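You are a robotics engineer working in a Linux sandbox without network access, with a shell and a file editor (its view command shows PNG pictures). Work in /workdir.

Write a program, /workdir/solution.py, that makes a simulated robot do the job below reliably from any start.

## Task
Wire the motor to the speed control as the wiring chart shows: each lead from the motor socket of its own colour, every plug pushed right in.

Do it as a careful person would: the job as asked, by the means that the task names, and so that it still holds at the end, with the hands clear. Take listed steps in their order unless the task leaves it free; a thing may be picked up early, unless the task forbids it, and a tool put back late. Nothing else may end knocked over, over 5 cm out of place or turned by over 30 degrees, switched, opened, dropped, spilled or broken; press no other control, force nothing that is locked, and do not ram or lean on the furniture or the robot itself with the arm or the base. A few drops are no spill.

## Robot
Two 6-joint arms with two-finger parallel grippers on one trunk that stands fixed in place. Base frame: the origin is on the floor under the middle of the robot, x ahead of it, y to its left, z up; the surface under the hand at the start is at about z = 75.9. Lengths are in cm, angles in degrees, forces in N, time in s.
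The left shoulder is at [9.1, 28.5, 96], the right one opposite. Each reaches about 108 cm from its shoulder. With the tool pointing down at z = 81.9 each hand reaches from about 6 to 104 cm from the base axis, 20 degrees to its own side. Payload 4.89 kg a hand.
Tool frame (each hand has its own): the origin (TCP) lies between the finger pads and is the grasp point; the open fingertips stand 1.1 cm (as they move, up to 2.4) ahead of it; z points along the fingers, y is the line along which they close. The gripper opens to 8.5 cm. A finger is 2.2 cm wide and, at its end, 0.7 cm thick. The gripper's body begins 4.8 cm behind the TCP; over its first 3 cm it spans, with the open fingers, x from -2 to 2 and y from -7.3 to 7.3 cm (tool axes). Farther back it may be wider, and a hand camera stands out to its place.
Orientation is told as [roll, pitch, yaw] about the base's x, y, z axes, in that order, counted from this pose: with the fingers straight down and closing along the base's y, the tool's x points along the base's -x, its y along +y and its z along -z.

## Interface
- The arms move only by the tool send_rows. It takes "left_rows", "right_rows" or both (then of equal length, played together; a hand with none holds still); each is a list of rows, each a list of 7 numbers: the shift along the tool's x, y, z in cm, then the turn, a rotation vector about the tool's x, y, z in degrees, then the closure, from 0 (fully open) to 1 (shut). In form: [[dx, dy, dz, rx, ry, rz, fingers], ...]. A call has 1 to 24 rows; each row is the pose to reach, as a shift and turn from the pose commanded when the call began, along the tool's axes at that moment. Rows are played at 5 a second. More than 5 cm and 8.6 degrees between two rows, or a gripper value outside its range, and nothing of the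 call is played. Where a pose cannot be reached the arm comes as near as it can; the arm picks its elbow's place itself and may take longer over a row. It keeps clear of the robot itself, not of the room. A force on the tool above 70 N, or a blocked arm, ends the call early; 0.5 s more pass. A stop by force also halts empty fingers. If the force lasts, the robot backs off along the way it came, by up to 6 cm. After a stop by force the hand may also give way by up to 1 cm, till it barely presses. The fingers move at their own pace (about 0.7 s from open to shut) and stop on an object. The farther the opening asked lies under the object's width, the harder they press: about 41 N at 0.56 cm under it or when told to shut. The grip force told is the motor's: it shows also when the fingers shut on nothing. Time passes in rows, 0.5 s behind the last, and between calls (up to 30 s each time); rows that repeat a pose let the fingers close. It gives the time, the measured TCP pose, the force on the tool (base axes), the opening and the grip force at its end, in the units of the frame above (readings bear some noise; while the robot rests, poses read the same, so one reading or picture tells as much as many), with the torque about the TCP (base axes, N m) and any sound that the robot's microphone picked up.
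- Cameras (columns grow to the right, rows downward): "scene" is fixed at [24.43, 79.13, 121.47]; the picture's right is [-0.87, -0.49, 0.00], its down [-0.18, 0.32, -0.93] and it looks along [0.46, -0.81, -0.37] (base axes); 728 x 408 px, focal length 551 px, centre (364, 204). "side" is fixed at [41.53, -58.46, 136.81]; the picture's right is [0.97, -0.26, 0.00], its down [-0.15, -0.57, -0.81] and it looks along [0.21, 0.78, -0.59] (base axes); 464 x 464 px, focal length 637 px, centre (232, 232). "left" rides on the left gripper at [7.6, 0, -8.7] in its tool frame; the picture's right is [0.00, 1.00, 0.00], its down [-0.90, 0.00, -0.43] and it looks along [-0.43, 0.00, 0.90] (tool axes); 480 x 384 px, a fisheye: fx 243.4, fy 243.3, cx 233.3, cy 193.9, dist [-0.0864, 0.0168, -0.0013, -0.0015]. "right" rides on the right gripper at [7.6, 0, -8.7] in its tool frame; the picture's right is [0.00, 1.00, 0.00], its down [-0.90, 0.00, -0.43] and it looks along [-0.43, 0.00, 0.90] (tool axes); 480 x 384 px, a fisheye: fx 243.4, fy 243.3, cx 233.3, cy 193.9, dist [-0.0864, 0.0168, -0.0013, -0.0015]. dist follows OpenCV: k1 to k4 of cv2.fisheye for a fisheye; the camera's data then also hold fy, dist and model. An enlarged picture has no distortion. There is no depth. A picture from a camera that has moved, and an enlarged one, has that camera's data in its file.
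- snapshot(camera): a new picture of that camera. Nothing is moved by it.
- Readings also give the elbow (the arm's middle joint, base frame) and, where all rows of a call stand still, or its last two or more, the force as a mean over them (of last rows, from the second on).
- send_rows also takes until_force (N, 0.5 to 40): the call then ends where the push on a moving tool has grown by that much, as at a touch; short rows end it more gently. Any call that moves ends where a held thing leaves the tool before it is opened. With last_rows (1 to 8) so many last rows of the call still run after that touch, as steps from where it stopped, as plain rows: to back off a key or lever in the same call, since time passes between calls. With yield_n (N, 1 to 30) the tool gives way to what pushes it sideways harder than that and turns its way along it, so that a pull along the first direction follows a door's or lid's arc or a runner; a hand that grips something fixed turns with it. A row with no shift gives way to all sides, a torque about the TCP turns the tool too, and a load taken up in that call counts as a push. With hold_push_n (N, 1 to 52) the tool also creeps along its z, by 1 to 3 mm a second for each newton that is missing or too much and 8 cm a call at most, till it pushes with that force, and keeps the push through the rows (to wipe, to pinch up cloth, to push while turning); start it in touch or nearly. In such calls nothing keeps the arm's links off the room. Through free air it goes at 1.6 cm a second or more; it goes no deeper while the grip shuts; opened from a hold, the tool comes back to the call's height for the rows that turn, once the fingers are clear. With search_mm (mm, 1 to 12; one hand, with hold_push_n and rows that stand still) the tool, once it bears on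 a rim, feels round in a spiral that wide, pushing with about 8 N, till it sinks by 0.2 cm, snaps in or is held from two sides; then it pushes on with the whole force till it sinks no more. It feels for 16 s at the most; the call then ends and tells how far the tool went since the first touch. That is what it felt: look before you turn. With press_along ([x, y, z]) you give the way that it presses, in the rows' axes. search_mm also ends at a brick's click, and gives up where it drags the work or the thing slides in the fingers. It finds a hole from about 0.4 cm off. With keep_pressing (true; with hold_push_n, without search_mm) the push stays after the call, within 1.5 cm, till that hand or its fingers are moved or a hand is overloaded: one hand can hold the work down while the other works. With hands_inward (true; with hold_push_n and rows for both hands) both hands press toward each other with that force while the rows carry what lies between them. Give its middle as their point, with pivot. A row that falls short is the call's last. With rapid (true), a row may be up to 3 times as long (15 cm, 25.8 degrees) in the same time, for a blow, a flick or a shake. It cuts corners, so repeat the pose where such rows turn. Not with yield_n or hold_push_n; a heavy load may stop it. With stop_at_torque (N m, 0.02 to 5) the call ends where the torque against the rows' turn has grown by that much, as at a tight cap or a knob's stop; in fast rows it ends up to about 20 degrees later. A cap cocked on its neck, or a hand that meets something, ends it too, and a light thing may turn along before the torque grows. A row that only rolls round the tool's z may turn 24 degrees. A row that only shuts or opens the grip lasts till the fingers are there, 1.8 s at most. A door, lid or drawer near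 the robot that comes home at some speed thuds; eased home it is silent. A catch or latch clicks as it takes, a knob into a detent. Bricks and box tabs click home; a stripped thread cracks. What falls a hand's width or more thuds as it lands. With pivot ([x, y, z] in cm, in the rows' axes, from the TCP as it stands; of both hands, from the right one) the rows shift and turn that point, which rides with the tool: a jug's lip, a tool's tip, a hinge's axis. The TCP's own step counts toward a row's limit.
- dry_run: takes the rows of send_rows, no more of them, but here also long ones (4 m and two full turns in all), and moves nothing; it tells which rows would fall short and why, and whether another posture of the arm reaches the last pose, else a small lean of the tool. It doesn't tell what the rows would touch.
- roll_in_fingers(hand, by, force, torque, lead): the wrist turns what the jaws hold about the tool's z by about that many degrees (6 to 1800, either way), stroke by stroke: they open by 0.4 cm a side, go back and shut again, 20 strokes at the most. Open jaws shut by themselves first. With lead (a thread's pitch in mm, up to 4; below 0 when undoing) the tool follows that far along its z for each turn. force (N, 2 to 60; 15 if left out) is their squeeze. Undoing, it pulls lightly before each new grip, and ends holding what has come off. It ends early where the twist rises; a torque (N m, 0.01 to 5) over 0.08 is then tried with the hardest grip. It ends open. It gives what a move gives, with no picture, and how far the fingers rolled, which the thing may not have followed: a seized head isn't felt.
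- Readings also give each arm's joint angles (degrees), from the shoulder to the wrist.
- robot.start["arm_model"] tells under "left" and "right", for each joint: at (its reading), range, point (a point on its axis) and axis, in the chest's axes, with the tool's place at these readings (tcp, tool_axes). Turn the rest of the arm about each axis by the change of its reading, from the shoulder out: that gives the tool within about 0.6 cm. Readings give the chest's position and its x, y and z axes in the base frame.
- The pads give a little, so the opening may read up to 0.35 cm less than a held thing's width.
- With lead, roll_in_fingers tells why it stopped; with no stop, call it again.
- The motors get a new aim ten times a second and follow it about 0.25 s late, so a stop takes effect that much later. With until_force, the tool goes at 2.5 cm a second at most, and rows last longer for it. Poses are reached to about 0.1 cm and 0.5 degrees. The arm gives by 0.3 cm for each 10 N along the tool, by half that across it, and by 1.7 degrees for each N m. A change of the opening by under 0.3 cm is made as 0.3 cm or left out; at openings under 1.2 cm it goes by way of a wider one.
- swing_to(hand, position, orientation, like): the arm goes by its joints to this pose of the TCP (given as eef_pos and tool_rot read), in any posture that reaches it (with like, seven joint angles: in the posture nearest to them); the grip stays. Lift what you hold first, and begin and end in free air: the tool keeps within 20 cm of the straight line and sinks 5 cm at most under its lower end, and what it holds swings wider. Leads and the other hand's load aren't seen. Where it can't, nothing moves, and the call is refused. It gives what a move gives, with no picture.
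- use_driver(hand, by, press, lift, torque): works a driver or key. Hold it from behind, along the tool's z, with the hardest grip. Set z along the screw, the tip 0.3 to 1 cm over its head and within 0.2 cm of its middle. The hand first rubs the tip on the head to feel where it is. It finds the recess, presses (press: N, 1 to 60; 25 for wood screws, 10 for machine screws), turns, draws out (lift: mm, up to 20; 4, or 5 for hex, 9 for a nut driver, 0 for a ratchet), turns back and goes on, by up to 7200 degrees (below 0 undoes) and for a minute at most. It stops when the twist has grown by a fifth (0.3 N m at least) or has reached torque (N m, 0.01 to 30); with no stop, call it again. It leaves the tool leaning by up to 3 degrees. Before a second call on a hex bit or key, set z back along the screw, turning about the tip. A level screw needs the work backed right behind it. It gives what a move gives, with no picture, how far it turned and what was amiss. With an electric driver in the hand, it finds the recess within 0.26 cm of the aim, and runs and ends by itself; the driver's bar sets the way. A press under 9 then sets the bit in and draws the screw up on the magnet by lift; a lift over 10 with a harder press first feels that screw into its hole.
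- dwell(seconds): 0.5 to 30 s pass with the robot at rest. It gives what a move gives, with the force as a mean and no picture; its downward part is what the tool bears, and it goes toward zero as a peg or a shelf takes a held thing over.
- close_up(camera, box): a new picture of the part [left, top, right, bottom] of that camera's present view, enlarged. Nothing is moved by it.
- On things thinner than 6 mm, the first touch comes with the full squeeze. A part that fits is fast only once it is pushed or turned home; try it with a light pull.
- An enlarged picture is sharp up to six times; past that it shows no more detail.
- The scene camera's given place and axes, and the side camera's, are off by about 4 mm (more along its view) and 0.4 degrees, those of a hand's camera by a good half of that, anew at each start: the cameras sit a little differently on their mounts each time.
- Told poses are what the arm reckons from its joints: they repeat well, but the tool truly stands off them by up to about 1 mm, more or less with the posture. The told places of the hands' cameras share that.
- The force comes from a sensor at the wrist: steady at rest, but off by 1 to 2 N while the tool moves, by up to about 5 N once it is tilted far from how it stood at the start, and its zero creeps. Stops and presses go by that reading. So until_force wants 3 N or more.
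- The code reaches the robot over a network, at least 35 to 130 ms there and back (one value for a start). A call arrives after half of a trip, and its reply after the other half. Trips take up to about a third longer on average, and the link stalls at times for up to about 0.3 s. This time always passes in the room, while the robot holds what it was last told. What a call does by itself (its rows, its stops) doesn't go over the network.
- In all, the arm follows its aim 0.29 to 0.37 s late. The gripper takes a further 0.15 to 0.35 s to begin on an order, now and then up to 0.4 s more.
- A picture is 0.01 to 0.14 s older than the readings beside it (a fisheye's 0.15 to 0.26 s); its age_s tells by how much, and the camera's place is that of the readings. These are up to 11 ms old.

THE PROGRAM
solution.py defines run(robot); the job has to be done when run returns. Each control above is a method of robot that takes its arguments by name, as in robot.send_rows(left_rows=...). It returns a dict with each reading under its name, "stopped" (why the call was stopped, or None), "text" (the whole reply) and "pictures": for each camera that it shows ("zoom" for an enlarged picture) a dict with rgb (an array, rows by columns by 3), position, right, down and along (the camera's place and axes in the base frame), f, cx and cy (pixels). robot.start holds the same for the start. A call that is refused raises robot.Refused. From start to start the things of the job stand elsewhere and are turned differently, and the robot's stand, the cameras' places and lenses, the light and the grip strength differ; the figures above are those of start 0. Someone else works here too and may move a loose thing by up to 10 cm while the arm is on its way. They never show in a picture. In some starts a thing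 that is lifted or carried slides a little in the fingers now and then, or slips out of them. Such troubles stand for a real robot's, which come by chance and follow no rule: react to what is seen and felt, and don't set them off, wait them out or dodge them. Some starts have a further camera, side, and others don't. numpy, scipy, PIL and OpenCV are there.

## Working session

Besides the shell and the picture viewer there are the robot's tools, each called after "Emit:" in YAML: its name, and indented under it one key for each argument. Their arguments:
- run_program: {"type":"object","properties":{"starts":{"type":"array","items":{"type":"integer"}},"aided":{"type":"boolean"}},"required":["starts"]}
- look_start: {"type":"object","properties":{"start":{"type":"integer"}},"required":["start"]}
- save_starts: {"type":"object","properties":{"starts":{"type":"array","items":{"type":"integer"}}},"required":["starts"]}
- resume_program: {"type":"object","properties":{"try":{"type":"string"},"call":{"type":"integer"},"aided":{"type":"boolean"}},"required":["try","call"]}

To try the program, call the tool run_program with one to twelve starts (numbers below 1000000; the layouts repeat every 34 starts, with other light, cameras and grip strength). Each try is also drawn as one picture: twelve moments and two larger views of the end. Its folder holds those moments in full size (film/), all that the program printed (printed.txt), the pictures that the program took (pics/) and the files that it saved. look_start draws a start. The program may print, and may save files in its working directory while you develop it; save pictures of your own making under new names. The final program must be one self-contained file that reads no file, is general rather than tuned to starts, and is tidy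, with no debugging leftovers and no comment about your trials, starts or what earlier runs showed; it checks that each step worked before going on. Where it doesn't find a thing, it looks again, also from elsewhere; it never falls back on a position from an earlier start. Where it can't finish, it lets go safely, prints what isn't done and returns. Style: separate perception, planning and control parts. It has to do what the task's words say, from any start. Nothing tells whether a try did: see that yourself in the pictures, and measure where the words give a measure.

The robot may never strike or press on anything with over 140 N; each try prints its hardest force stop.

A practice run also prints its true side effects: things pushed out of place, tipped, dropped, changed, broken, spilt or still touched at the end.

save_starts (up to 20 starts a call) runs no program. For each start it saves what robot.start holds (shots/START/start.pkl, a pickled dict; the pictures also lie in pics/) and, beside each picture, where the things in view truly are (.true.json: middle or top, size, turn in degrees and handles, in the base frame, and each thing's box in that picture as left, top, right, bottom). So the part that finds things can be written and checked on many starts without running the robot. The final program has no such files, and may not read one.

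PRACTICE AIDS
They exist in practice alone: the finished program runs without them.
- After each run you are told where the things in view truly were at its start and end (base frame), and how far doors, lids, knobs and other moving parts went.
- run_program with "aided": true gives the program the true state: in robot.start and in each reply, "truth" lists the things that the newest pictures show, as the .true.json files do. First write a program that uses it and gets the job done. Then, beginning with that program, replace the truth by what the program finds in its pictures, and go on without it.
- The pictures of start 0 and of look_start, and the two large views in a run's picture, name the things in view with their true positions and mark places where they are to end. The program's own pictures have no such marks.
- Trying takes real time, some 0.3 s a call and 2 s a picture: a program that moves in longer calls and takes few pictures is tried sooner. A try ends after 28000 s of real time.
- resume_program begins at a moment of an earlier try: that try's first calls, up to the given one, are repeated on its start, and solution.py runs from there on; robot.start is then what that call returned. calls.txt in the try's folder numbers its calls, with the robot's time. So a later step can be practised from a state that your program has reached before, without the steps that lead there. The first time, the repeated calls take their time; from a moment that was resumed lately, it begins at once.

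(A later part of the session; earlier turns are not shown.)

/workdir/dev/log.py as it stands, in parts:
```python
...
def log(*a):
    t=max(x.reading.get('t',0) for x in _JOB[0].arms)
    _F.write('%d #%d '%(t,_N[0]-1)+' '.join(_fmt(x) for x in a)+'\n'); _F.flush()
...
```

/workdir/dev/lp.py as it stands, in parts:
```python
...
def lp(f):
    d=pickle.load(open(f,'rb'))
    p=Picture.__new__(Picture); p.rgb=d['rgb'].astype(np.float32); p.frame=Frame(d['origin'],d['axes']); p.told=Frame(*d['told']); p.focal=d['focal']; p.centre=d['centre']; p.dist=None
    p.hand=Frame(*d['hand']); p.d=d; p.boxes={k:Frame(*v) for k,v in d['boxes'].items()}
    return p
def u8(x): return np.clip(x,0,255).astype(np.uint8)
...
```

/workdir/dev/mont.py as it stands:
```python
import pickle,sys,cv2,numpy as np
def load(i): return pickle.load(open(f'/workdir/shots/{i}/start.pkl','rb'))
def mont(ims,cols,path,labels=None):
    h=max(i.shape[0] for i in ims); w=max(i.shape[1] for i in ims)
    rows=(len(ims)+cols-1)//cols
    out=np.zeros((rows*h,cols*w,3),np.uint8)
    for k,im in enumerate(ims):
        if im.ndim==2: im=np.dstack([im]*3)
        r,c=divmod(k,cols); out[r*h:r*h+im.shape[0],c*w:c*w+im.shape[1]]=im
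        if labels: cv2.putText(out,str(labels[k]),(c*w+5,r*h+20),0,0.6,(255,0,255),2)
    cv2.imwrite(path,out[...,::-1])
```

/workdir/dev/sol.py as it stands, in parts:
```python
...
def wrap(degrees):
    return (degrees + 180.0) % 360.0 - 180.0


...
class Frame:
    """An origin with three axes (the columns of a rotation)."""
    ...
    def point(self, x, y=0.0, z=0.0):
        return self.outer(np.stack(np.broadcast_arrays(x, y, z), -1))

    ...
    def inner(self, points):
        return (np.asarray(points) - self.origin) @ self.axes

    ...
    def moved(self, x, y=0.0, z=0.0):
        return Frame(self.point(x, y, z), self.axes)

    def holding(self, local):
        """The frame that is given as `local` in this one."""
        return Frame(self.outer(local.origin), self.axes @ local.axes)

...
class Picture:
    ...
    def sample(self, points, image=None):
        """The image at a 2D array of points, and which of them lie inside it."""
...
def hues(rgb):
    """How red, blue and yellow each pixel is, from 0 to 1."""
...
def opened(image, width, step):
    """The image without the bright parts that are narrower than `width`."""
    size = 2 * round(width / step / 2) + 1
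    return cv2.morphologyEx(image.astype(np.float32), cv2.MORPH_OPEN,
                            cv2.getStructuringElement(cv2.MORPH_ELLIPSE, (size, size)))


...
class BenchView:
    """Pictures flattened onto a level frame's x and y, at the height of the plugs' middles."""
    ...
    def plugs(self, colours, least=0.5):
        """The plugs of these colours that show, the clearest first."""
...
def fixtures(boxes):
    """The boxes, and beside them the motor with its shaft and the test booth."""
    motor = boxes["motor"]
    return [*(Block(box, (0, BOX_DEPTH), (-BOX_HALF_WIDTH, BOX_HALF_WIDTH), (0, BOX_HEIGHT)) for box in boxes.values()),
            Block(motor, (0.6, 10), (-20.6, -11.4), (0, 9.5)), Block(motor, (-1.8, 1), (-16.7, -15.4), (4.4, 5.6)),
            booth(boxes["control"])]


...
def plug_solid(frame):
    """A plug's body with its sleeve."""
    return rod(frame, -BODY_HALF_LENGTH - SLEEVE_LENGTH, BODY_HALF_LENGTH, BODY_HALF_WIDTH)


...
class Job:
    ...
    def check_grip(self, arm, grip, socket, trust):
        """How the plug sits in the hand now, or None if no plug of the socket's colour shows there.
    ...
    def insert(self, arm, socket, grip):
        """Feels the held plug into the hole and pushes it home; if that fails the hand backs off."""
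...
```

```bash
cd /workdir; cat src/30_boxes.py; cat dev/fault.py dev/log.py dev/v.py dev/lp.py dev/odd.py
```

```text
def find_motor_box(picture, control):
    """The motor's terminal box, which stands in line with the speed control, or None."""
    step = 0.2
    y, z = np.meshgrid(np.arange(-50, 50, step), np.arange(2.4, 5.7, step))
    face, inside = picture.sample(control.point(0, y, z))
    face = cv2.blur(face, (6, 6))
    strength = {colour: value * inside for colour, value in hues(face).items()}
    stride = round(SOCKET_PITCH / step)
    row = lambda image: np.stack([np.roll(image, -k * stride, 1) for k in range(-2, 3)])
    score = sum(row(value).max(0) for value in strength.values())
    score -= 0.5 * np.maximum(row(sum(strength.values())).sum(0) - 3, 0)
    score[:, np.abs(y[0]) < 2 * BOX_HALF_WIDTH] = 0
    discs = row(face)
    fits = np.zeros_like(score)
    for i, j in zip(*np.nonzero(score > 2.0)):
        fits[i, j] = score[i, j] * name_colours(discs[:, i, j])[1]
    fits = cv2.blur(fits, (5, 5))
    if fits.max() < 0.8:
        return None
    return control.moved(0, y.flat[fits.argmax()])


def socket_points(box):
    return box.point(0, SOCKET_PITCH * np.arange(-2, 3), SOCKET_HEIGHT)


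def edge_field(flat, step):
    """A flattened picture's edges as complex numbers that point to the bright side, up to 1 long."""
    grey = cv2.GaussianBlur(np.log(flat.mean(-1) + 20), (0, 0), 0.04 / step)
    dy, dx = np.gradient(grey, step)
    return (dx + 1j * dy) / (np.hypot(dx, dy) + 0.5)


def ring_response(edges, radius, width, step, order):
    """For each place, how well edges follow a circle round it; order 2 takes either side as bright."""
    half = int((radius + 2.5 * width) / step) + 1
    v, u = np.mgrid[-half:half + 1, -half:half + 1] * step
    ring = np.exp(-0.5 * ((np.hypot(u, v) - radius) / width) ** 2)
    ring = ring / ring.sum() * np.exp(1j * order * np.arctan2(v, u))
    edges = edges ** order
    return cv2.filter2D(edges.real, -1, ring.real) + cv2.filter2D(edges.imag, -1, ring.imag)


def peak(score):
    """The row and column of a score's maximum, to a fraction of a cell, and the maximum."""
    index = np.array(np.unravel_index(score.argmax(), score.shape))
    place = index.astype(float)
    for axis, unit in enumerate(np.eye(score.ndim, dtype=int)):
        if 0 < index[axis] < score.shape[axis] - 1:
            low, top, high = (score[tuple(index + k * unit)] for k in (-1, 0, 1))
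            place[axis] += 0.5 * (high - low) / max(2 * top - low - high, 1e-9)
    return place, float(score.max())


def find_sockets(picture, box, leeway):
    """Where the five sockets appear (pixels) and how clearly, given the box to within `leeway`."""
    step = 0.04
    y, z = np.meshgrid(np.arange(-275, 276) * step, SOCKET_HEIGHT + np.arange(-90, 91) * step)
    face, inside = picture.sample(box.point(0, y, z))
    edges = edge_field(face, step) * inside
    response = ring_response(edges, DISC_RADIUS, 0.07, step, 2) + ring_response(edges, HOLE_RADIUS, 0.03, step, 1)
    stride, far, near = round(SOCKET_PITCH / step), round(leeway / step), round(0.35 / step)
    tolerant = ndimage.maximum_filter(response, near)
    total = sum(np.roll(tolerant, k * stride, 1) for k in range(-2, 3))
    total = cv2.blur(total, (near, near))[90 - far:91 + far, 275 - far:276 + far]
    row, column = np.round(peak(total)[0]).astype(int) + [90 - far, 275 - far]
    pixels, clarity = [], []
    for k in range(-2, 3):
        top, left = row - near, column + k * stride - near
        (i, j), value = peak(response[top:top + 2 * near + 1, left:left + 2 * near + 1])
        pixels.append(picture.project(box.point(0, y[0, 0] + (left + j) * step, z[0, 0] + (top + i) * step)))
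        clarity.append(value)
    return np.array(pixels), np.array(clarity)


@dataclass
class Sighting:
    """The sockets of one box in one picture of a hand's camera."""
    box: str
    picture: Picture
    told: Frame
    pixels: np.ndarray
    clear: np.ndarray


def remounted(camera, error):
    """The camera's frame, corrected by a shift and a small turn in its own axes."""
    return camera.holding(Frame(error[:3], Rotation.from_rotvec(error[3:], degrees=True).as_matrix()))


def fit_survey(sightings, guesses):
    """The boxes' frames and the camera's mounting error that explain the sightings, and the misfit."""
    names = sorted({s.box for s in sightings})

    def unpack(values):
        boxes = {name: Frame.level([x, y, BENCH_Z + values[6]], yaw)
                 for name, (x, y, yaw) in zip(names, values[7:].reshape(-1, 3))}
        return boxes, values[:6]

    def misses(values):
        boxes, error = unpack(values)
        return np.concatenate([
            ((s.picture.pixels(remounted(s.told, error).inner(socket_points(boxes[s.box]))) - s.pixels)
             / s.picture.focal)[s.clear].ravel() for s in sightings])

    spread = np.array([0.25, 0.25, 0.3, 0.25, 0.25, 0.25, 0.08])
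    start = np.concatenate([np.zeros(7)] + [[*guesses[n].origin[:2], guesses[n].yaw] for n in names])
    values = least_squares(lambda v: np.concatenate([misses(v) / 0.001, v[:7] / spread]), start,
                           loss="soft_l1", f_scale=2.0).x
    return *unpack(values), float(np.sqrt(np.mean(misses(values) ** 2)))


def socket_colours(picture, box):
    """The colours of a box's five sockets from right to left, and how sure that is."""
    angle, radius = np.meshgrid(np.linspace(0, 2 * np.pi, 24), [0.55, 0.7, 0.85])
    return name_colours([np.median(picture.sample(box.point(
        0, k * SOCKET_PITCH + radius * np.cos(angle), SOCKET_HEIGHT + radius * np.sin(angle)))[0], axis=(0, 1))
        for k in range(-2, 3)])


def lettering(picture, points):
    """A printed word, cut to its outline and scaled to a standard size."""
    grey = cv2.GaussianBlur(picture.sample(points)[0].mean(-1), (0, 0), 1.0)
    ink = np.maximum(1 - grey / np.percentile(grey, 85, axis=1, keepdims=True), 0)
    labels, _ = ndimage.label(ink > 0.45 * ink.max())
    middle = labels[labels.shape[0] * 2 // 5:labels.shape[0] * 3 // 5]
    rows, columns = np.nonzero(np.isin(labels, middle[middle > 0]) if middle.any() else labels >= 0)
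    word = cv2.resize(ink[rows.min():rows.max() + 1, columns.min():columns.max() + 1], (48, 14),
                      interpolation=cv2.INTER_AREA)
    word = cv2.GaussianBlur(word, (0, 0), 1.0)
    word -= word.mean()
    return word.ravel() / max(np.linalg.norm(word), 1e-6)


def read_chart(picture, control):
    """The lead colour for each of the speed control's sockets from right to left, and how sure.

    Each colour patch has a terminal's name printed under it, which is matched with
    the names printed over the sockets.
    """
    colours, sureness = name_colours(chart_patches(picture, control))
    across, up = np.meshgrid(np.arange(1.6, -1.6, -0.04), np.arange(0.62, -0.62, -0.04))
    on_chart = [lettering(picture, control.point(NAME_SETBACK + up, k * SOCKET_PITCH + across, BOX_HEIGHT))
                for k in range(-2, 3)]
    on_face = [lettering(picture, control.point(0, k * SOCKET_PITCH + across, NAME_HEIGHT + up))
               for k in range(-2, 3)]
    likeness = np.array(on_face) @ np.array(on_chart).T
    sockets, patches = linear_sum_assignment(-likeness)
    return [colours[p] for p in patches], min(sureness, float(likeness[sockets, patches].min()))


# fault injection for practising the recoveries (never part of the final file)
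import random as _rnd, os as _os
_R=_rnd.Random(_os.getcwd()); _left={'drop':3,'short':1,'fake':1}
_carry=Job.carry
def _carry2(self,arm,*goals):
    if _left['drop'] and _R.random()<0.14 and arm.holds_plug and len(goals)==3:
        _left['drop']-=1
        path=arm._path(goals,0.5); k=_R.randrange(len(path)//4,len(path))
        pre=[g for g in path[1:k+1:4]]+[path[k]]
        arm.move(*pre,step=0.5,until_force=7); w=arm.opening
        arm.grip(w+0.7); arm.grip(w+0.7); arm.grip(0); log('FAULT drop',self.bench.relative(arm.pose),arm.opening)
        return False
    return _carry(self,arm,*goals)
Job.carry=_carry2
_push=Job.push_home
def _push2(self,arm,socket,grip):
    if _sys._getframe(1).f_code.co_name=='insert':
        if _left['short'] and _R.random()<0.15:
            _left['short']-=1; arm.move(arm.pose.shifted(0.25*socket.frame.axes[:,0]),step=0.1)
            log('FAULT short',socket.depth_of(arm.pose.holding(grip))); socket.filled=True; arm.release(); return True
        if _left['fake'] and _R.random()<0.12:
            _left['fake']-=1; arm.move(arm.pose.shifted(-5*socket.frame.axes[:,0]),step=0.5)
            log('FAULT fake'); self.let_go(arm); socket.filled=True; return True
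    return _push(self,arm,socket,grip)
Job.push_home=_push2
import pickle as _pk, sys as _sys, time as _time
_N=[0]; _JOB=[None]; _LAST=[None]
def _fmt(v):
    if isinstance(v,Job): return ''
    if isinstance(v,(float,np.floating)): return '%.2f'%v
    if isinstance(v,Plug):
        b=_JOB[0].bench; return '%s %.1f %.1f %d %.2f'%(v.colour[:3],*b.inner(v.frame.origin)[:2],wrap(v.frame.yaw-b.yaw),v.score)
    if isinstance(v,Frame): return '<%s|%s>'%(_fmt(v.origin),_fmt(Rotation.from_matrix(v.axes).as_euler('xyz',degrees=True)))
    if isinstance(v,(list,tuple,np.ndarray)): return '['+('; ' if len(v) and isinstance(v[0],Plug) else ' ').join(_fmt(x) for x in v)+']'
    return str(v)[:110]
_F=open('log.txt','w')
def log(*a):
    t=max(x.reading.get('t',0) for x in _JOB[0].arms)
    _F.write('%d #%d '%(t,_N[0]-1)+' '.join(_fmt(x) for x in a)+'\n'); _F.flush()
_init=Job.__init__
def _init2(self,robot):
    _JOB[0]=self
    class R:
        start=robot.start; Refused=robot.Refused
        def __getattr__(s,n):
            def f(**k):
                r=getattr(robot,n)(**k); _LAST[0]=r
                if n not in('close_up','snapshot'):
                    L=[l[:160] for l in r['text'].splitlines() if l.startswith('heard') or 'leant' in l or 'short' in l or 'blocked' in l or 'left the' in l]
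                    if r['stopped'] and 'as much as was asked' not in r['stopped']: L.append('STOP in '+_sys._getframe(2).f_code.co_name+'/'+_sys._getframe(3).f_code.co_name+' '+r['stopped'][-90:]); L.append(r['stopped'][:110])
                    if L: log('  !',*L)
                return r
            return f
    _init(self,R())
Job.__init__=_init2
_look=Arm.look
def _look2(self,points):
    p=_look(self,points); f=_sys._getframe(1)
    if f.f_code.co_name.startswith('<'): f=f.f_back
    tag=f.f_code.co_name; J=_JOB[0]; note={}
    while f is not None:
        for k,v in f.f_locals.items():
            if k in note: continue
            if k=='grip' and isinstance(v,Frame): note[k]=(v.origin,v.axes)
            if k=='socket' and isinstance(v,Socket): note[k]=(v.colour,v.frame.origin,v.frame.axes)
            if k=='plug' and isinstance(v,Plug): note[k]=(v.colour,v.frame.origin,v.frame.axes)
        f=f.f_back
    d=dict(rgb=p.rgb.astype(np.uint8),origin=p.frame.origin,axes=p.frame.axes,told=(p.told.origin,p.told.axes),focal=p.focal,centre=p.centre,hand=(self.pose.origin,self.pose.axes),side=self.side,
           boxes={k:(b.origin,b.axes) for k,b in J.boxes.items()},points=np.array(points),note=note,t=self.reading.get('t'),opening=self.opening,truth=_LAST[0].get('truth'),
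           sockets=[(s.box,s.colour,s.frame.origin,s.frame.axes,s.filled) for s in J.sockets])
    _pk.dump(d,open('%03d_%s.pkl'%(_N[0],tag),'wb')); _N[0]+=1
    return p
Arm.look=_look2
import sys,re; sys.path.insert(0,'/workdir/dev')
from lp import *
F=[glob.glob('/workdir/runs/%s/%03d*.pkl'%(r,k))[0] for r,ks in [(a.split(':')[0],map(int,a.split(':')[1].split(','))) for a in sys.argv[1:]] for k in ks]
ims=[cv2.resize(u8(lp(f).rgb),(320,320),interpolation=cv2.INTER_AREA) for f in F]
for im,f in zip(ims,F): cv2.putText(im,f.split('/')[-1][:14],(2,12),0,0.45,(255,0,255),1)
while len(ims)%4: ims.append(ims[0]*0)
cv2.imwrite('/workdir/v/a.png',np.vstack([np.hstack(ims[i:i+4]) for i in range(0,len(ims),4)])[...,::-1])
import sys,pickle,glob,cv2,numpy as np,importlib
sys.path.insert(0,'/workdir/dev')
import sol
from sol import *
from mont import mont,load
def lp(f):
    d=pickle.load(open(f,'rb'))
    p=Picture.__new__(Picture); p.rgb=d['rgb'].astype(np.float32); p.frame=Frame(d['origin'],d['axes']); p.told=Frame(*d['told']); p.focal=d['focal']; p.centre=d['centre']; p.dist=None
    p.hand=Frame(*d['hand']); p.d=d; p.boxes={k:Frame(*v) for k,v in d['boxes'].items()}
    return p
def u8(x): return np.clip(x,0,255).astype(np.uint8)
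COL={'red':(255,0,0),'blue':(0,0,255),'yellow':(255,200,0),'black':(0,160,0),'white':(255,0,255)}
def draw_view(v,plugs,sc=1):
    im=u8(v.flat).copy(); im[~v.seen]//=2
    im=cv2.resize(im,None,fx=sc,fy=sc,interpolation=cv2.INTER_CUBIC)
    def px(P): return np.round((((v.frame.inner(P)[...,:2]-v.corner)/v.step+0.5)*sc-0.5)[...,::-1]*16).astype(np.int32)
    for p in plugs:
        cv2.polylines(im,[px(p.frame.point([-1.5,1.5,1.5,-1.5],[-.85,-.85,.85,.85]))],True,COL[p.colour],1,cv2.LINE_AA,4)
        cv2.polylines(im,[px(p.frame.point([2.9,3.6]))],False,COL[p.colour],1,cv2.LINE_AA,4)
    return im
"""prints only the tries that were not plain sailing"""
import sys,re,glob
for d in sys.argv[1:]:
    T=open(d+'/log.txt').read().split('NEXT')
    print('==',d[5:],len(T)-1,'tries', open(d+'/printed.txt').read()[:300].strip() if glob.glob(d+'/printed.txt') else '')
    short=[]
    for i,b in enumerate(T[1:]):
        tag=T[i].rsplit('\n',1)[-1].split()[1]
        L=[re.sub(r'^\d+ #\d+ *','',l) for l in b.split('\n')[:-1]]
        tilt=[float(l.split()[1]) for l in L if l.startswith('tilt')]; tl='(t%d)'%tilt[0] if tilt else ''
        L=[l for l in L if not l.startswith(('plugs','close','seats','outline','tilt'))]
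        keys=[l.split()[0] for l in L[1:]]
        if keys.count('push')==1 and keys.count('probe')<=2 and keys.count('hole')==1 and 'rock' not in keys and 'spot' not in keys and 'True' in L[-1] and 'push' in L[-1]:
            m=re.search(r'\[\S+ (\S+) (\S+)',L[1]); short.append(('p2' if keys.count('probe')==2 else '.')+('h' if keys.count('held')>1 else '')+('e' if float(m.group(2)) else '')+tl); continue
        if keys==['grasp','down','grip','spot','carry'] and 'True' in L[-1]: short.append('S'+tl); continue
        if keys==['grasp','down','grip','FAULT']: short.append('DROP'+tl); continue
        if 'FAULT' in keys and keys.count('hole')==1 and keys[-1]=='FAULT': short.append(L[-1].split()[1].upper()+tl); continue
        s=' | '.join(l[:130] for l in L if not re.match(r'second|carry True [13]\.\d+ None|! heard: snap$',l))
        s=re.sub(r'-?0\.00\b','0',s); s=re.sub(r'(\d\.\d)0\b',r'\1',s).replace(' False','').replace('<[0.25 0 -2.22]|[0 0 0]>','')
        s=re.sub(r'; the commanded[^|]*','',s).replace('the force on the tool changed by as much as was asked','FORCE'); s=re.sub(r'stopped in row (\d+) \(\w+ hand\):',r'@\1',s)
        s=re.sub(r'probe \S+ \S+ \[(\S+) \S+ (\S+)\]( True)? \| ',r'p\2:\1 ',s); s=re.sub(r'(spot) <\[(\S+ \S+)[^>]*>',r'\1 \2',s)
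        print(tag,tl,s); short.append('X')
    print('  ',*short)
```

```bash
cd /workdir
grep -n "held\|NEXT\|FAULT\|haul" runs/029_start77/log.txt | cut -c1-150 | head -90; ls runs/029_start77 | head -5; ls -d runs/*/ | wc -l; df -h /workdir | tail -1
```

```text
12:29 #9 NEXT  [red -3.9 8.4 88 0.89] control 0
19:51 #11 held [-0.06 -0.01 -0.03 -0.02] 1.05 False
23:63 #12 FAULT short 0.75
25:69 #15 NEXT  [blu -7.3 -24.8 -108 0.73] motor 0
33:93 #18 held [-0.16 -0.06 -0.05 7.09] 1.15 False
35:95 #19 held [-0.10 -0.11 -0.06 7.05] 1.13 False
37:97 #20 held [-0.13 -0.09 -0.06 7.26] 1.13 False
45:120 #24 NEXT  [red -3.4 -27.2 -39 1.03] motor 0
52:141 #26 held [-0.01 -0.01 -0.06 -1.28] 0.90 False
59:160 #30 NEXT  [bla -7.8 -36.9 -88 0.95] motor 0
66:183 #32 held [-0.07 -0.09 -0.02 -0.78] 1.11 False
73:202 #36 NEXT  [bla -8.8 3.7 -99 0.79] control 0
80:230 #38 held [0.12 -0.04 -0.01 -0.35] 1.17 False
87:250 #42 NEXT  [blu -1.8 13.3 51 1.01] control 0
94:274 #44 held [-0.05 -0.03 -0.02 -0.44] 1.13 False
101:293 #48 NEXT  [yel -15.0 12.3 89 1.04] control 0
108:318 #50 held [-0.06 -0.08 -0.02 -0.36] 0.99 False
115:337 #54 NEXT  [yel -16.3 -32.7 -91 0.95] motor 0
121:360 #55 FAULT drop <[-14.92 -30.68 9.80]|[0.00 0.10 -64.61]> 0.00
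123:366 #58 NEXT  [yel -14.5 -31.1 -61 0.99] motor 1
131:387 #61 held [-0.08 -0.05 -0.02 -0.10] 0.90 False
138:407 #65 NEXT  [whi -16.6 19.3 89 0.74] control 0
145:429 #67 held [-0.10 -0.08 -0.03 -0.03] 0.73 True
147:431 #68 held [-0.09 -0.09 -0.00 0.14] 0.82 True
149:433 #69 held [-0.11 -0.10 -0.03 0.22] 0.67 True
153:454 #72 NEXT  [whi -17.1 -20.3 -97 0.74] motor 0
159:477 #73 FAULT drop <[-14.92 -19.02 9.79]|[-0.10 0.10 -55.41]> 0.00
161:483 #76 NEXT  [whi -13.8 -21.0 -71 0.73] motor 1
169:505 #79 held [-0.01 -0.11 -0.01 1.04] 0.73 False
173:519 #80 FAULT fake
175:529 #83 NEXT  [whi -11.7 12.6 61 0.71] control 1
183:551 #86 held [-0.00 -0.06 -0.01 0.15] 0.68 True
185:553 #87 held [-0.01 -0.10 -0.01 0.27] 0.82 True
187:555 #88 held [-0.02 -0.08 0.00 0.20] 0.79 True
191:572 #91 NEXT  [whi -9.5 12.7 59 0.74] control 2
199:594 #94 held [-0.01 -0.07 0.03 0.12] 1.04 True
201:596 #95 held [-0.02 -0.07 0.03 0.21] 0.99 True
203:598 #96 held [-0.01 -0.06 0.04 0.39] 0.86 True
207:614 #99 NEXT  [whi -6.9 12.7 58 0.74] control 3
215:642 #101 FAULT drop <[-11.40 7.85 9.84]|[0.10 0.00 9.69]> 0.00
217:647 #104 NEXT  [whi -14.1 12.3 50 0.65] control 4
227:683 #109 NEXT  [whi -9.4 12.3 50 0.73] control 5
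235:706 #112 held [-0.04 -0.08 -0.01 -0.19] 0.90 False
250:757 #125 haul white None
000_find_boxes.pkl
001_survey.pkl
002_survey.pkl
003_survey.pkl
004_survey.pkl
82
/dev/vda        252G  8.2G   73G  11% /
```

```bash
cd /workdir; cut -c1-200 runs/029_start76/log.txt | head -60
```

```text
14 #1 survey left control [1.46 1.45 1.47 1.45 1.47]
16 #2 survey left control [1.41 1.43 1.48 1.45 1.49]
20 #3 survey left control [1.48 1.47 1.43 1.44 1.41]
20 #3 fit left [0.07 -0.07 -0.19 0.07 -0.02 0.24] 0.17
20 #3 control [82.45 4.43 75.98] -0.18 [black yellow red blue white] 0.95
28 #4 survey right motor [1.39 1.31 1.41 1.37 1.38]
30 #5 survey right motor [1.33 1.15 1.36 1.36 1.45]
34 #6 survey right motor [1.37 1.33 1.37 1.35 1.37]
34 #6 fit right [-0.08 -0.18 -0.32 0.35 -0.11 0.29] 0.20
34 #6 motor [82.45 -18.50 75.84] -0.04 [yellow black red white blue] 1.00
36 #9 plugs  [blu 0.5 19.5 79 1.07; yel -15.9 1.8 90 1.06; bla -10.6 -31.0 -100 1.03; yel -14.0 -38.8 -88 1.03; blu -5.5 -21.0 -99 1.03; red -1.4 -33.4 -88 1.00; bla -16.0 7.5 121 1.00; red -2.6 7.4 8
36 #9 NEXT  [red -2.6 7.4 89 0.99] control 0
45 #10 close  [red -2.6 7.2 87 1.05]
45 #10 outline [red -2.7 7.2 87 1.05] 1.93
45 #10 grasp left [2.40 4.28 0 <[0.25 0.00 -2.47]|[20.00 0.00 0.00]>]
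52 #10 down [0.01 -0.02 -0.01] False
54 #10 grip 1.45 27.60
62 #10 carry True 1.39 None
62 #11 held [0.08 0.09 0.02 0.47] 0.80 False
69 #11 carry True 1.39 None
69 #12 hole -0.02 1.31
72 #12 probe 0 0.04 [0.56 0.02 -0.08] False
72 #12   ! heard: snap
75 #12 push 1.53 True
80 #15 plugs  [yel -14.1 -39.1 -88 1.07; blu 0.5 19.5 80 1.05; yel -16.1 2.0 91 1.04; bla -16.2 7.7 120 1.02; bla -10.7 -31.2 -100 0.98; blu -5.5 -21.1 -99 0.91; whi -11.6 -22.0 -89 0.89; whi -9.1 19.
80 #15 NEXT  [blu 0.5 19.5 80 1.05] control 0
87 #16 close  [blu 0.3 19.2 79 1.10]
87 #16 outline [blu 0.3 19.2 81 1.10] 1.89
87 #16 grasp left [2.40 0.00 0 <[0.25 0.00 -2.22]|[0.00 0.00 0.00]>]
93 #16 down [-0.04 0.01 -0.00] False
95 #16 grip 1.28 28.00
109 #16 carry True 1.33 None
109 #17 held [-0.04 -0.03 0.02 -0.79] 1.10 False
116 #17 carry True 1.28 None
116 #18 hole -0.02 1.30
119 #18 probe 0 0.04 [0.45 -0.00 0.01] False
122 #18 FAULT fake
131 #21 plugs  [yel -14.1 -39.1 -88 1.07; red -1.1 -32.1 -59 1.03; bla -10.7 -31.2 -100 1.01; blu -7.0 -25.0 -89 1.01; yel -19.2 1.8 100 0.95; blu -7.4 6.3 13 0.93; bla -16.0 7.5 122 0.91; whi -11.6 -
131 #21 NEXT  [blu -7.0 -25.0 -89 1.01] motor 0
140 #22 close  [blu -6.9 -24.7 -88 0.99; bla -10.3 -30.4 79 0.90; whi -11.5 -21.8 -83 0.76; red -1.3 -31.4 -60 0.58]
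140 #22 outline [blu -7.0 -24.7 -89 0.99] 1.75
140 #22 grasp right [2.40 0.24 0 <[0.25 0.00 -2.22]|[0.00 0.00 0.00]>]
146 #22 down [-0.05 -0.03 -0.02] False
148 #22 grip 1.33 28.20
153 #22   ! heard: thud, thud
157 #22 carry True 1.33 None
157 #23 held [0.07 -0.04 0.00 -1.01] 1.16 False
167 #23 FAULT drop <[-4.78 -15.66 6.12]|[0.10 1.00 0.18]> 0.00
173 #23 carry True 0.00 None
178 #26 plugs  [blu -6.4 8.0 20 1.05; blu -4.1 -17.1 -11 1.03; bla -10.5 -31.0 -100 1.00; bla -16.0 7.5 122 0.93; whi -11.4 -21.9 -88 0.89; whi -9.1 19.1 89 0.78; red -1.8 -29.4 -49 0.76; bla -4.8 -49
182 #28 plugs  [bla -10.5 -31.1 -101 1.07; blu -6.4 8.0 20 1.05; blu -4.1 -17.1 -11 1.03; bla -16.0 7.5 122 0.93; whi -11.4 -21.9 -88 0.89; whi -9.1 19.1 89 0.78; red -1.8 -29.4 -49 0.76; bla 3.5 -33.
190 #30 plugs  [bla -10.5 -31.1 -101 1.07; blu -6.4 7.8 20 1.06; bla -15.9 7.5 122 1.04; blu -4.1 -17.1 -11 1.03; whi -11.4 -21.9 -88 0.89; whi -9.1 19.1 89 0.78; red -1.8 -29.4 -49 0.76; bla 3.5 -33.
190 #30 NEXT  [blu -6.4 7.8 20 1.06] motor 1
199 #31 close  [blu -6.6 7.8 20 1.12]
199 #31 outline [blu -6.7 7.8 21 1.12] 1.71
207 #32 tilt 1.95 1.57 0.31
207 #32 grasp right [2.40 0.03 0 <[0.25 -0.00 -2.22]|[0.00 0.00 0.00]>]
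215 #32 down [0.05 0.00 0.01] False
217 #32 grip 1.33 27.70
232 #32 carry True 1.28 None
```

```bash
cd /workdir; rm -f v/a.png; python3 dev/v.py 029_start76:7,8,9,13,14,15,19,20,21,24,25,26
```

```text
(no output)
```

View /workdir/v/a.png

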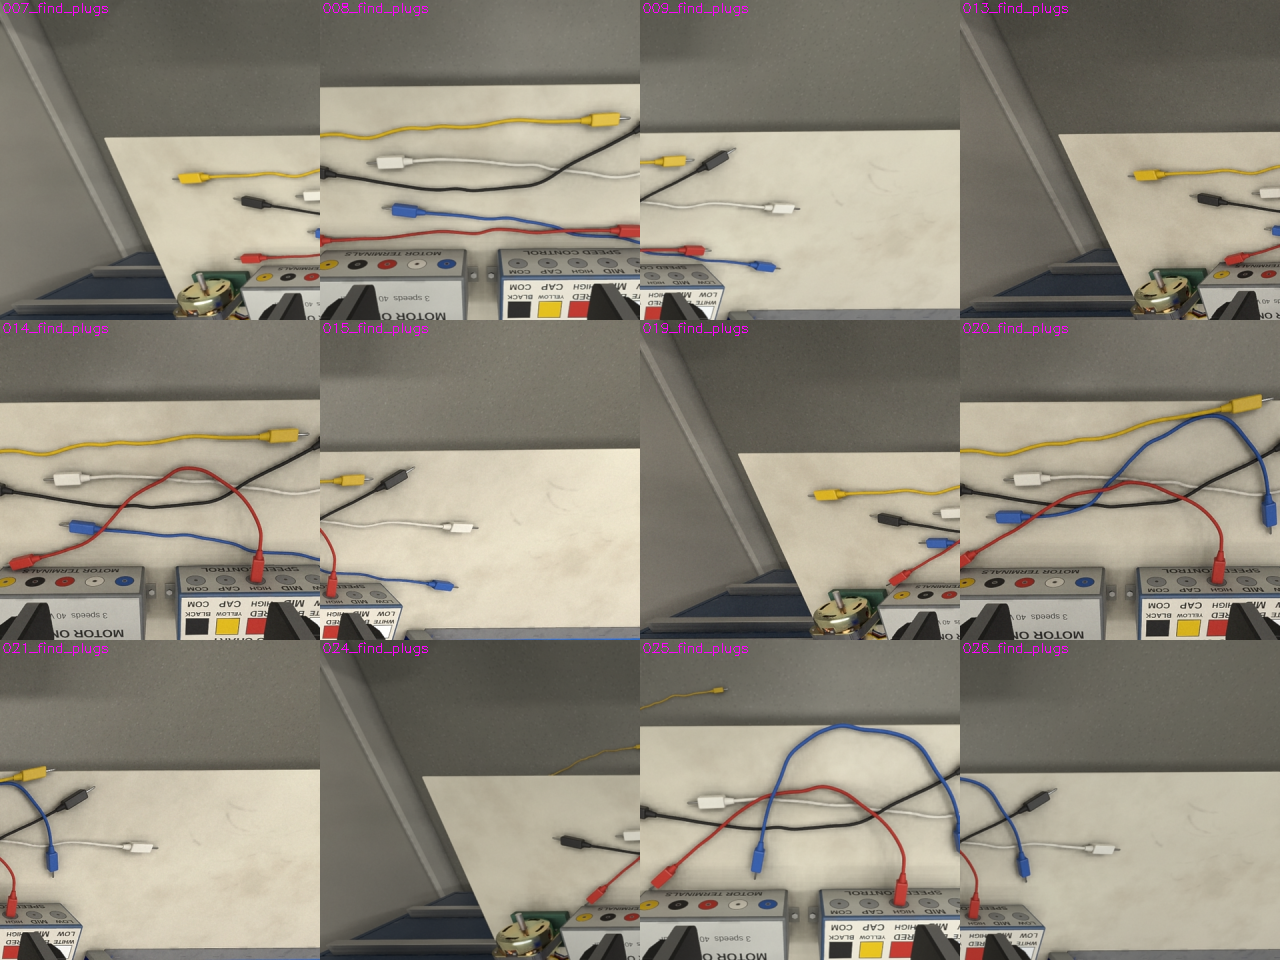

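```bash
cd /workdir; cat > /tmp/edge.py <<'E'
import sys,re,glob
for d in sorted(glob.glob('runs/020*')+glob.glob('runs/023*')+glob.glob('runs/024*')+glob.glob('runs/029*')):
    T=open(d+'/log.txt').read().splitlines(); out=[]; order=[]
    for l in T:
        if ' plugs ' in l:
            P=re.findall(r'(\w{3}) (-?[\d.]+) (-?[\d.]+) (-?\d+) ([\d.]+)',l.split('plugs')[1])
            P=[(float(x),c) for c,x,y,a,s in P if float(s)>0.68 and float(x)>-21]
            if P: out.append(min(P))
        if 'NEXT' in l: m=re.search(r'\[(\w{3}).*\] (\w)',l); order.append(m.group(1)[:3].replace('bla','K').replace('blu','B').replace('red','R').replace('yel','Y').replace('whi','W'))
    print(d[5:],out[0],min(out),''.join(order))
E
python3 /tmp/edge.py
```

```text
020_start34 (-16.5, 'yel') (-16.6, 'yel') RBBRKKWWYY
020_start38 (-14.5, 'yel') (-16.3, 'yel') RRRRBBKKWWYY
020_start39 (-16.6, 'yel') (-16.7, 'yel') BBBRRRRBRRRKKWWYY
020_start42 (-16.3, 'bla') (-16.5, 'bla') RBBRRWWKKYY
020_start43 (-16.7, 'whi') (-17.2, 'whi') BBRRKKKYYWW
020_start46 (-14.2, 'yel') (-14.2, 'yel') RRRBBWWKKYY
020_start52 (-16.5, 'bla') (-16.5, 'bla') BRBRWWYYKK
020_start53 (-17.1, 'yel') (-17.3, 'yel') RRRRBBKKWWYY
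020_start55 (-17.4, 'whi') (-17.4, 'whi') RBBRKKYYWW
020_start57 (-15.7, 'yel') (-15.8, 'yel') BBBKKKKKKRRRWWYYKK
023_start68 (-16.5, 'yel') (-16.6, 'yel') RBBRWKWKYY
023_start69 (-15.0, 'yel') (-15.2, 'yel') BBWKRWRRKBYY
023_start70 (-15.6, 'yel') (-15.6, 'yel') BBBRWWRKRKYY
023_start71 (-16.2, 'yel') (-16.4, 'yel') RRBKBWKWYY
023_start74 (-16.6, 'yel') (-16.8, 'yel') BBRBRRKKWWYY
023_start75 (-16.8, 'yel') (-16.9, 'yel') BBRRRRBWKKWYY
023_start78 (-15.5, 'yel') (-15.6, 'yel') RRBRKKWWBYY
023_start79 (-16.2, 'yel') (-16.2, 'yel') KKBBBRRBYYYWW
023_start81 (-14.5, 'yel') (-14.5, 'yel') KRRBRBKWWYY
023_start82 (-15.3, 'yel') (-15.5, 'yel') BRRKRBBWWKYY
023_start90 (-16.8, 'yel') (-16.8, 'yel') RBRRBRWWKKKKYY
023_start91 (-15.9, 'yel') (-15.9, 'yel') BBKRRRBWWKYY
024_start83 (-16.6, 'yel') (-16.6, 'yel') BRRKKBRWWWWWYYRR
024_start84 (-16.2, 'yel') (-16.4, 'yel') BKKKRRBWWYY
024_start85 (-15.6, 'yel') (-15.9, 'yel') BRRRKBBBKYYWWKKKRRKKRKKRRRKKKKKKKKKKKK
024_start86 (-16.7, 'bla') (-16.8, 'bla') BRRRRBWWYYKKKBBB
024_start88 (-15.9, 'yel') (-15.9, 'yel') RRRRBBRBBKWWKKKKKYYKKKKKKKKKKKKKKKKKKKK
024_start89 (-17.2, 'whi') (-17.4, 'whi') RRBRKKYYYBBBWWR
029_start119 (-15.6, 'yel') (-15.9, 'whi') RBRRKKKKKYBYWWW
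029_start122 (-15.9, 'yel') (-20.1, 'bla') RBBRRBRKKKKKWWYYKKKKKKRKKKKKKKKKKKK
029_start72 (-14.7, 'yel') (-15.0, 'bla') RRRYRBBWYKKKWWR
029_start73 (-16.8, 'yel') (-16.8, 'yel') BBBBRRBRKKWWWWYYWWYW
029_start76 (-16.0, 'bla') (-19.2, 'yel') RBBBWWRRKK
029_start77 (-16.9, 'whi') (-17.1, 'whi') RBRKKBYYYWWWWWWWW
029_start80 (-14.1, 'yel') (-14.3, 'yel') RRBBWRWKKYYY
029_start87 (-17.1, 'yel') (-17.3, 'yel') RRRBBBRKKKKWWYY
```

```bash
cd /workdir; rm -f v/a.png; python3 dev/v.py 029_start77:67,79,86,94,112,32,38,115,116,117,120,123; sed -n 236,260p runs/029_start77/log.txt | cut -c1-220
```

```text
714 #112 carry True 1.29 None
714 #113 hole 0.01 1.24
717 #113 probe 0 0.04 [0.50 -0.03 0.02] False
717 #113   ! heard: snap
720 #113 push 1.39 True
725 #114 seats control [[-0.02 1.20] [-0.06 1.09] [0.64 1.16] [-0.03 1.08] [-0.05 0.98]]
733 #114   ! heard: snap
735 #114 push 1.44 True
741 #115 seats motor [[-0.09 1.02] [-0.13 1.24] [0.07 1.10] [0.31 0.38] [-0.13 1.13]]
743 #116 seats motor [[0.56 0.30]]
745 #117 seats motor [[0.56 0.31]]
749 #121 plugs  []
753 #123 plugs  []
757 #125 plugs  []
757 #125 haul white None
```

View /workdir/v/a.png

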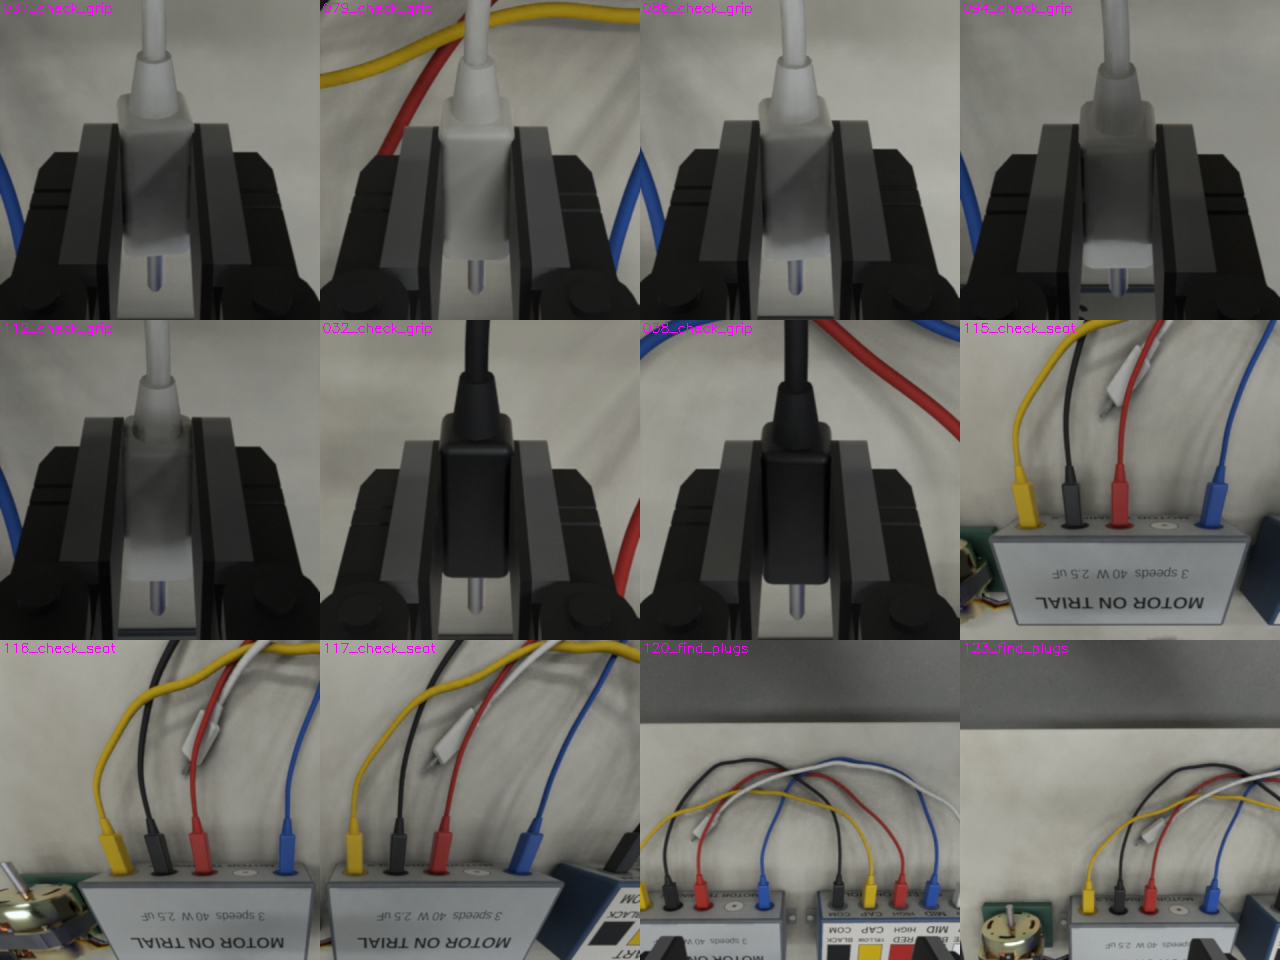

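```bash
cd /workdir; cat > /tmp/hc.py <<'E'
import sys; sys.path.insert(0,'/workdir/dev')
from lp import *
import collections
R=collections.defaultdict(list)
for f in sorted(glob.glob('/workdir/runs/0[12]*/*check_grip.pkl')):
    try: p=lp(f); n=p.d['note']; g=Frame(*n['grip']); c=n['socket'][0]
    except Exception as e: continue
    if abs(p.d['opening']-1.3)>0.2: continue
    plug=p.hand.holding(g)
    sl=plug.point(*np.meshgrid(np.linspace(-2.3,-1.7,7),np.linspace(-0.15,0.15,5)),0.3)
    rgb=np.median(p.sample(sl)[0],axis=(0,1))
    top=np.median(p.sample(plug.point(*np.meshgrid(np.linspace(-0.8,0.8,9),np.linspace(-0.3,0.3,5)),0.65))[0],axis=(0,1))
    line=p.sample(plug.point(*np.meshgrid(np.linspace(-2.4,1.3,30),np.linspace(-0.2,0.2,5)),0.5))[0].reshape(-1,3)
    ref=np.percentile(p.rgb.mean(-1),85)
    R[c].append((rgb.mean()/ref,top.mean()/ref,np.percentile(line.mean(-1),70)/ref,max(hues(rgb).values()),max(hues(top).values()),f[14:]))
for c,v in R.items():
    a=np.array([x[:5] for x in v]); print(c,len(v)); print(np.round(np.percentile(a,[0,2,10,50,90,98,100],axis=0).T,2))
for c,s in(('white',1),('black',-1)):
    for x in sorted(R[c],key=lambda x:s*x[2])[:6]: print(c,np.round(x[:3],2),x[5])
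E
python3 /tmp/hc.py
cat > /tmp/w77.py <<'E'
import sys; sys.path.insert(0,'/workdir/dev')
from lp import *
for ks in ((119,120,121),(122,123),(115,),(116,),(117,)):
    P=[lp(glob.glob('/workdir/runs/029_start77/%03d*.pkl'%k)[0]) for k in ks]; b=P[0].boxes['control']
    S=fixtures(P[0].boxes)+[plug_solid(Frame(o,a).moved(-1.5)) for _,c,o,a,f in P[0].d['sockets'] if f and c!='white']
    v=BenchView(P,b,(-24,4),(-50,40),0.15,S)
    print(ks,[(np.round(b.inner(p.frame.origin)[:2],1).tolist(),round(wrap(p.frame.yaw-b.yaw)),round(p.score,2)) for p in v.plugs(['white'],0.15)][:5])
E
python3 /tmp/w77.py
```

```text
red 198
[[0.17 0.2  0.32 0.43 0.52 0.64 0.67]
 [0.2  0.2  0.22 0.27 0.32 0.37 0.42]
 [0.22 0.24 0.3  0.36 0.4  0.48 0.53]
 [1.   1.   1.   1.   1.   1.   1.  ]
 [0.93 1.   1.   1.   1.   1.   1.  ]]
blue 184
[[0.2  0.28 0.39 0.48 0.56 0.69 0.75]
 [0.18 0.21 0.23 0.27 0.33 0.36 0.45]
 [0.25 0.27 0.32 0.37 0.44 0.48 0.51]
 [1.   1.   1.   1.   1.   1.   1.  ]
 [0.8  0.88 0.98 1.   1.   1.   1.  ]]
black 295
[[0.05 0.06 0.1  0.2  0.27 0.87 1.04]
 [0.05 0.05 0.14 0.17 0.21 0.25 0.3 ]
 [0.09 0.15 0.18 0.2  0.23 0.28 0.35]
 [0.   0.   0.   0.   0.   0.   1.  ]
 [0.   0.   0.   0.   0.   0.   0.15]]
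white 186
[[0.56 0.59 0.88 0.99 1.2  1.35 1.44]
 [0.35 0.38 0.41 0.56 0.67 0.78 0.86]
 [0.48 0.55 0.68 0.84 0.96 1.11 1.2 ]
 [0.   0.   0.   0.   0.   0.   0.  ]
 [0.   0.   0.   0.   0.   0.   0.  ]]
yellow 152
[[0.41 0.44 0.62 0.72 0.83 0.99 1.07]
 [0.3  0.33 0.34 0.39 0.45 0.55 0.6 ]
 [0.38 0.42 0.5  0.55 0.69 0.8  0.82]
 [1.   1.   1.   1.   1.   1.   1.  ]
 [0.94 1.   1.   1.   1.   1.   1.  ]]
white [0.59 0.35 0.48] 015_start19/055_check_grip.pkl
white [0.59 0.38 0.48] 020_start53/065_check_grip.pkl
white [0.58 0.39 0.52] 029_start77/094_check_grip.pkl
white [0.61 0.41 0.55] 029_start77/095_check_grip.pkl
white [0.63 0.42 0.55] 029_start77/096_check_grip.pkl
white [0.94 0.43 0.63] 015_start14/059_check_grip.pkl
black [1.02 0.11 0.35] 024_start88/242_check_grip.pkl
black [0.68 0.11 0.32] 024_start88/241_check_grip.pkl
black [0.1  0.3  0.31] 029_start122/249_check_grip.pkl
black [0.3  0.27 0.31] 014_start9/070_check_grip.pkl
black [0.09 0.29 0.3 ] 029_start122/248_check_grip.pkl
black [0.1  0.26 0.29] 024_start88/191_check_grip.pkl
(119, 120, 121) [([-1.1, 9.7], 8, 0.3), ([-7.0, -25.5], -61, 0.18), ([1.3, 11.2], 39, 0.18), ([-9.3, -21.8], 123, 0.16)]
(122, 123) [([-8.2, -23.0], 160, 0.25), ([-10.2, -21.8], 150, 0.19)]
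(115,) [([-8.7, -22.7], 121, 0.26), ([-11.0, -22.2], 161, 0.2)]
(116,) []
(117,) [([-8.8, -22.4], -43, 0.41), ([-7.4, -24.3], -51, 0.32)]
```

```bash
cd /workdir; cat > /tmp/inp.py <<'E'
import sys; sys.path.insert(0,'/workdir/dev')
from lp import *
import sol
old=sol.lead_maps
def new(flat,seen,step):
    maps=old(flat,seen,step); out={}
    for c,v in maps.items():
        cover=ndimage.maximum_filter(sum(m for k,m in maps.items() if k!=c), 2*round(0.2/step)+1)
        out[c]=np.maximum(v,np.minimum(-opened(-v,W,step),cover)).astype(np.float32)
    return out
ims=[]
for ks in ((119,120,121),(122,123),(115,),(116,),(117,)):
    P=[lp(glob.glob('/workdir/runs/029_start77/%03d*.pkl'%k)[0]) for k in ks]; b=P[0].boxes['control']
    S=fixtures(P[0].boxes)+[plug_solid(Frame(o,a).moved(-1.5)) for _,c,o,a,f in P[0].d['sockets'] if f and c!='white']
    for W,fn in((0,old),(1.2,new)):
        sol.lead_maps=fn
        st=0.15 if len(ks)>1 else 0.08
        v=BenchView(P,b,(-24,4),(-50,40),st,S)
        print(ks,W,[(np.round(b.inner(p.frame.origin)[:2],1).tolist(),round(wrap(p.frame.yaw-b.yaw)),round(p.score,2)) for p in v.plugs(['white'],0.15)][:5])
        sl=np.s_[int(9/st):int(21/st),int(21/st):int(33/st)]
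        if not W: ims.append(cv2.resize(u8(v.flat[sl]),(200,200)))
        ims.append(cv2.resize(u8(np.dstack([v.maps['white'][sl]*255]*3)),(200,200)))
cv2.imwrite('/workdir/v/a.png',np.hstack([np.vstack(ims[i:i+3]) for i in range(0,15,3)])[...,::-1])
E
rm -f v/a.png; python3 /tmp/inp.py
```

```text
(119, 120, 121) 0 [([-1.1, 9.7], 8, 0.3), ([-7.0, -25.5], -61, 0.18), ([1.3, 11.2], 39, 0.18), ([-9.3, -21.8], 123, 0.16)]
(119, 120, 121) 1.2 [([-1.1, 9.7], 8, 0.3), ([-7.0, -25.5], -61, 0.18), ([1.3, 11.2], 39, 0.18), ([-9.3, -21.8], 123, 0.16)]
(122, 123) 0 [([-8.2, -23.0], 160, 0.25), ([-10.2, -21.8], 150, 0.19)]
(122, 123) 1.2 [([-8.2, -23.0], 160, 0.25), ([-10.2, -21.8], 150, 0.19)]
(115,) 0 [([-9.3, -21.9], 129, 0.27), ([-6.6, -25.2], -49, 0.24)]
(115,) 1.2 [([-9.2, -22.0], 128, 0.31), ([-6.5, -25.3], -49, 0.22)]
(116,) 0 [([-8.0, -23.8], 149, 0.16)]
(116,) 1.2 []
(117,) 0 [([-9.0, -22.2], -44, 0.4), ([-7.4, -24.3], -51, 0.32), ([-5.9, -22.5], 9, 0.15)]
(117,) 1.2 [([-9.0, -22.2], -44, 0.4), ([-7.4, -24.3], -51, 0.32), ([-5.9, -22.5], 9, 0.15)]
```

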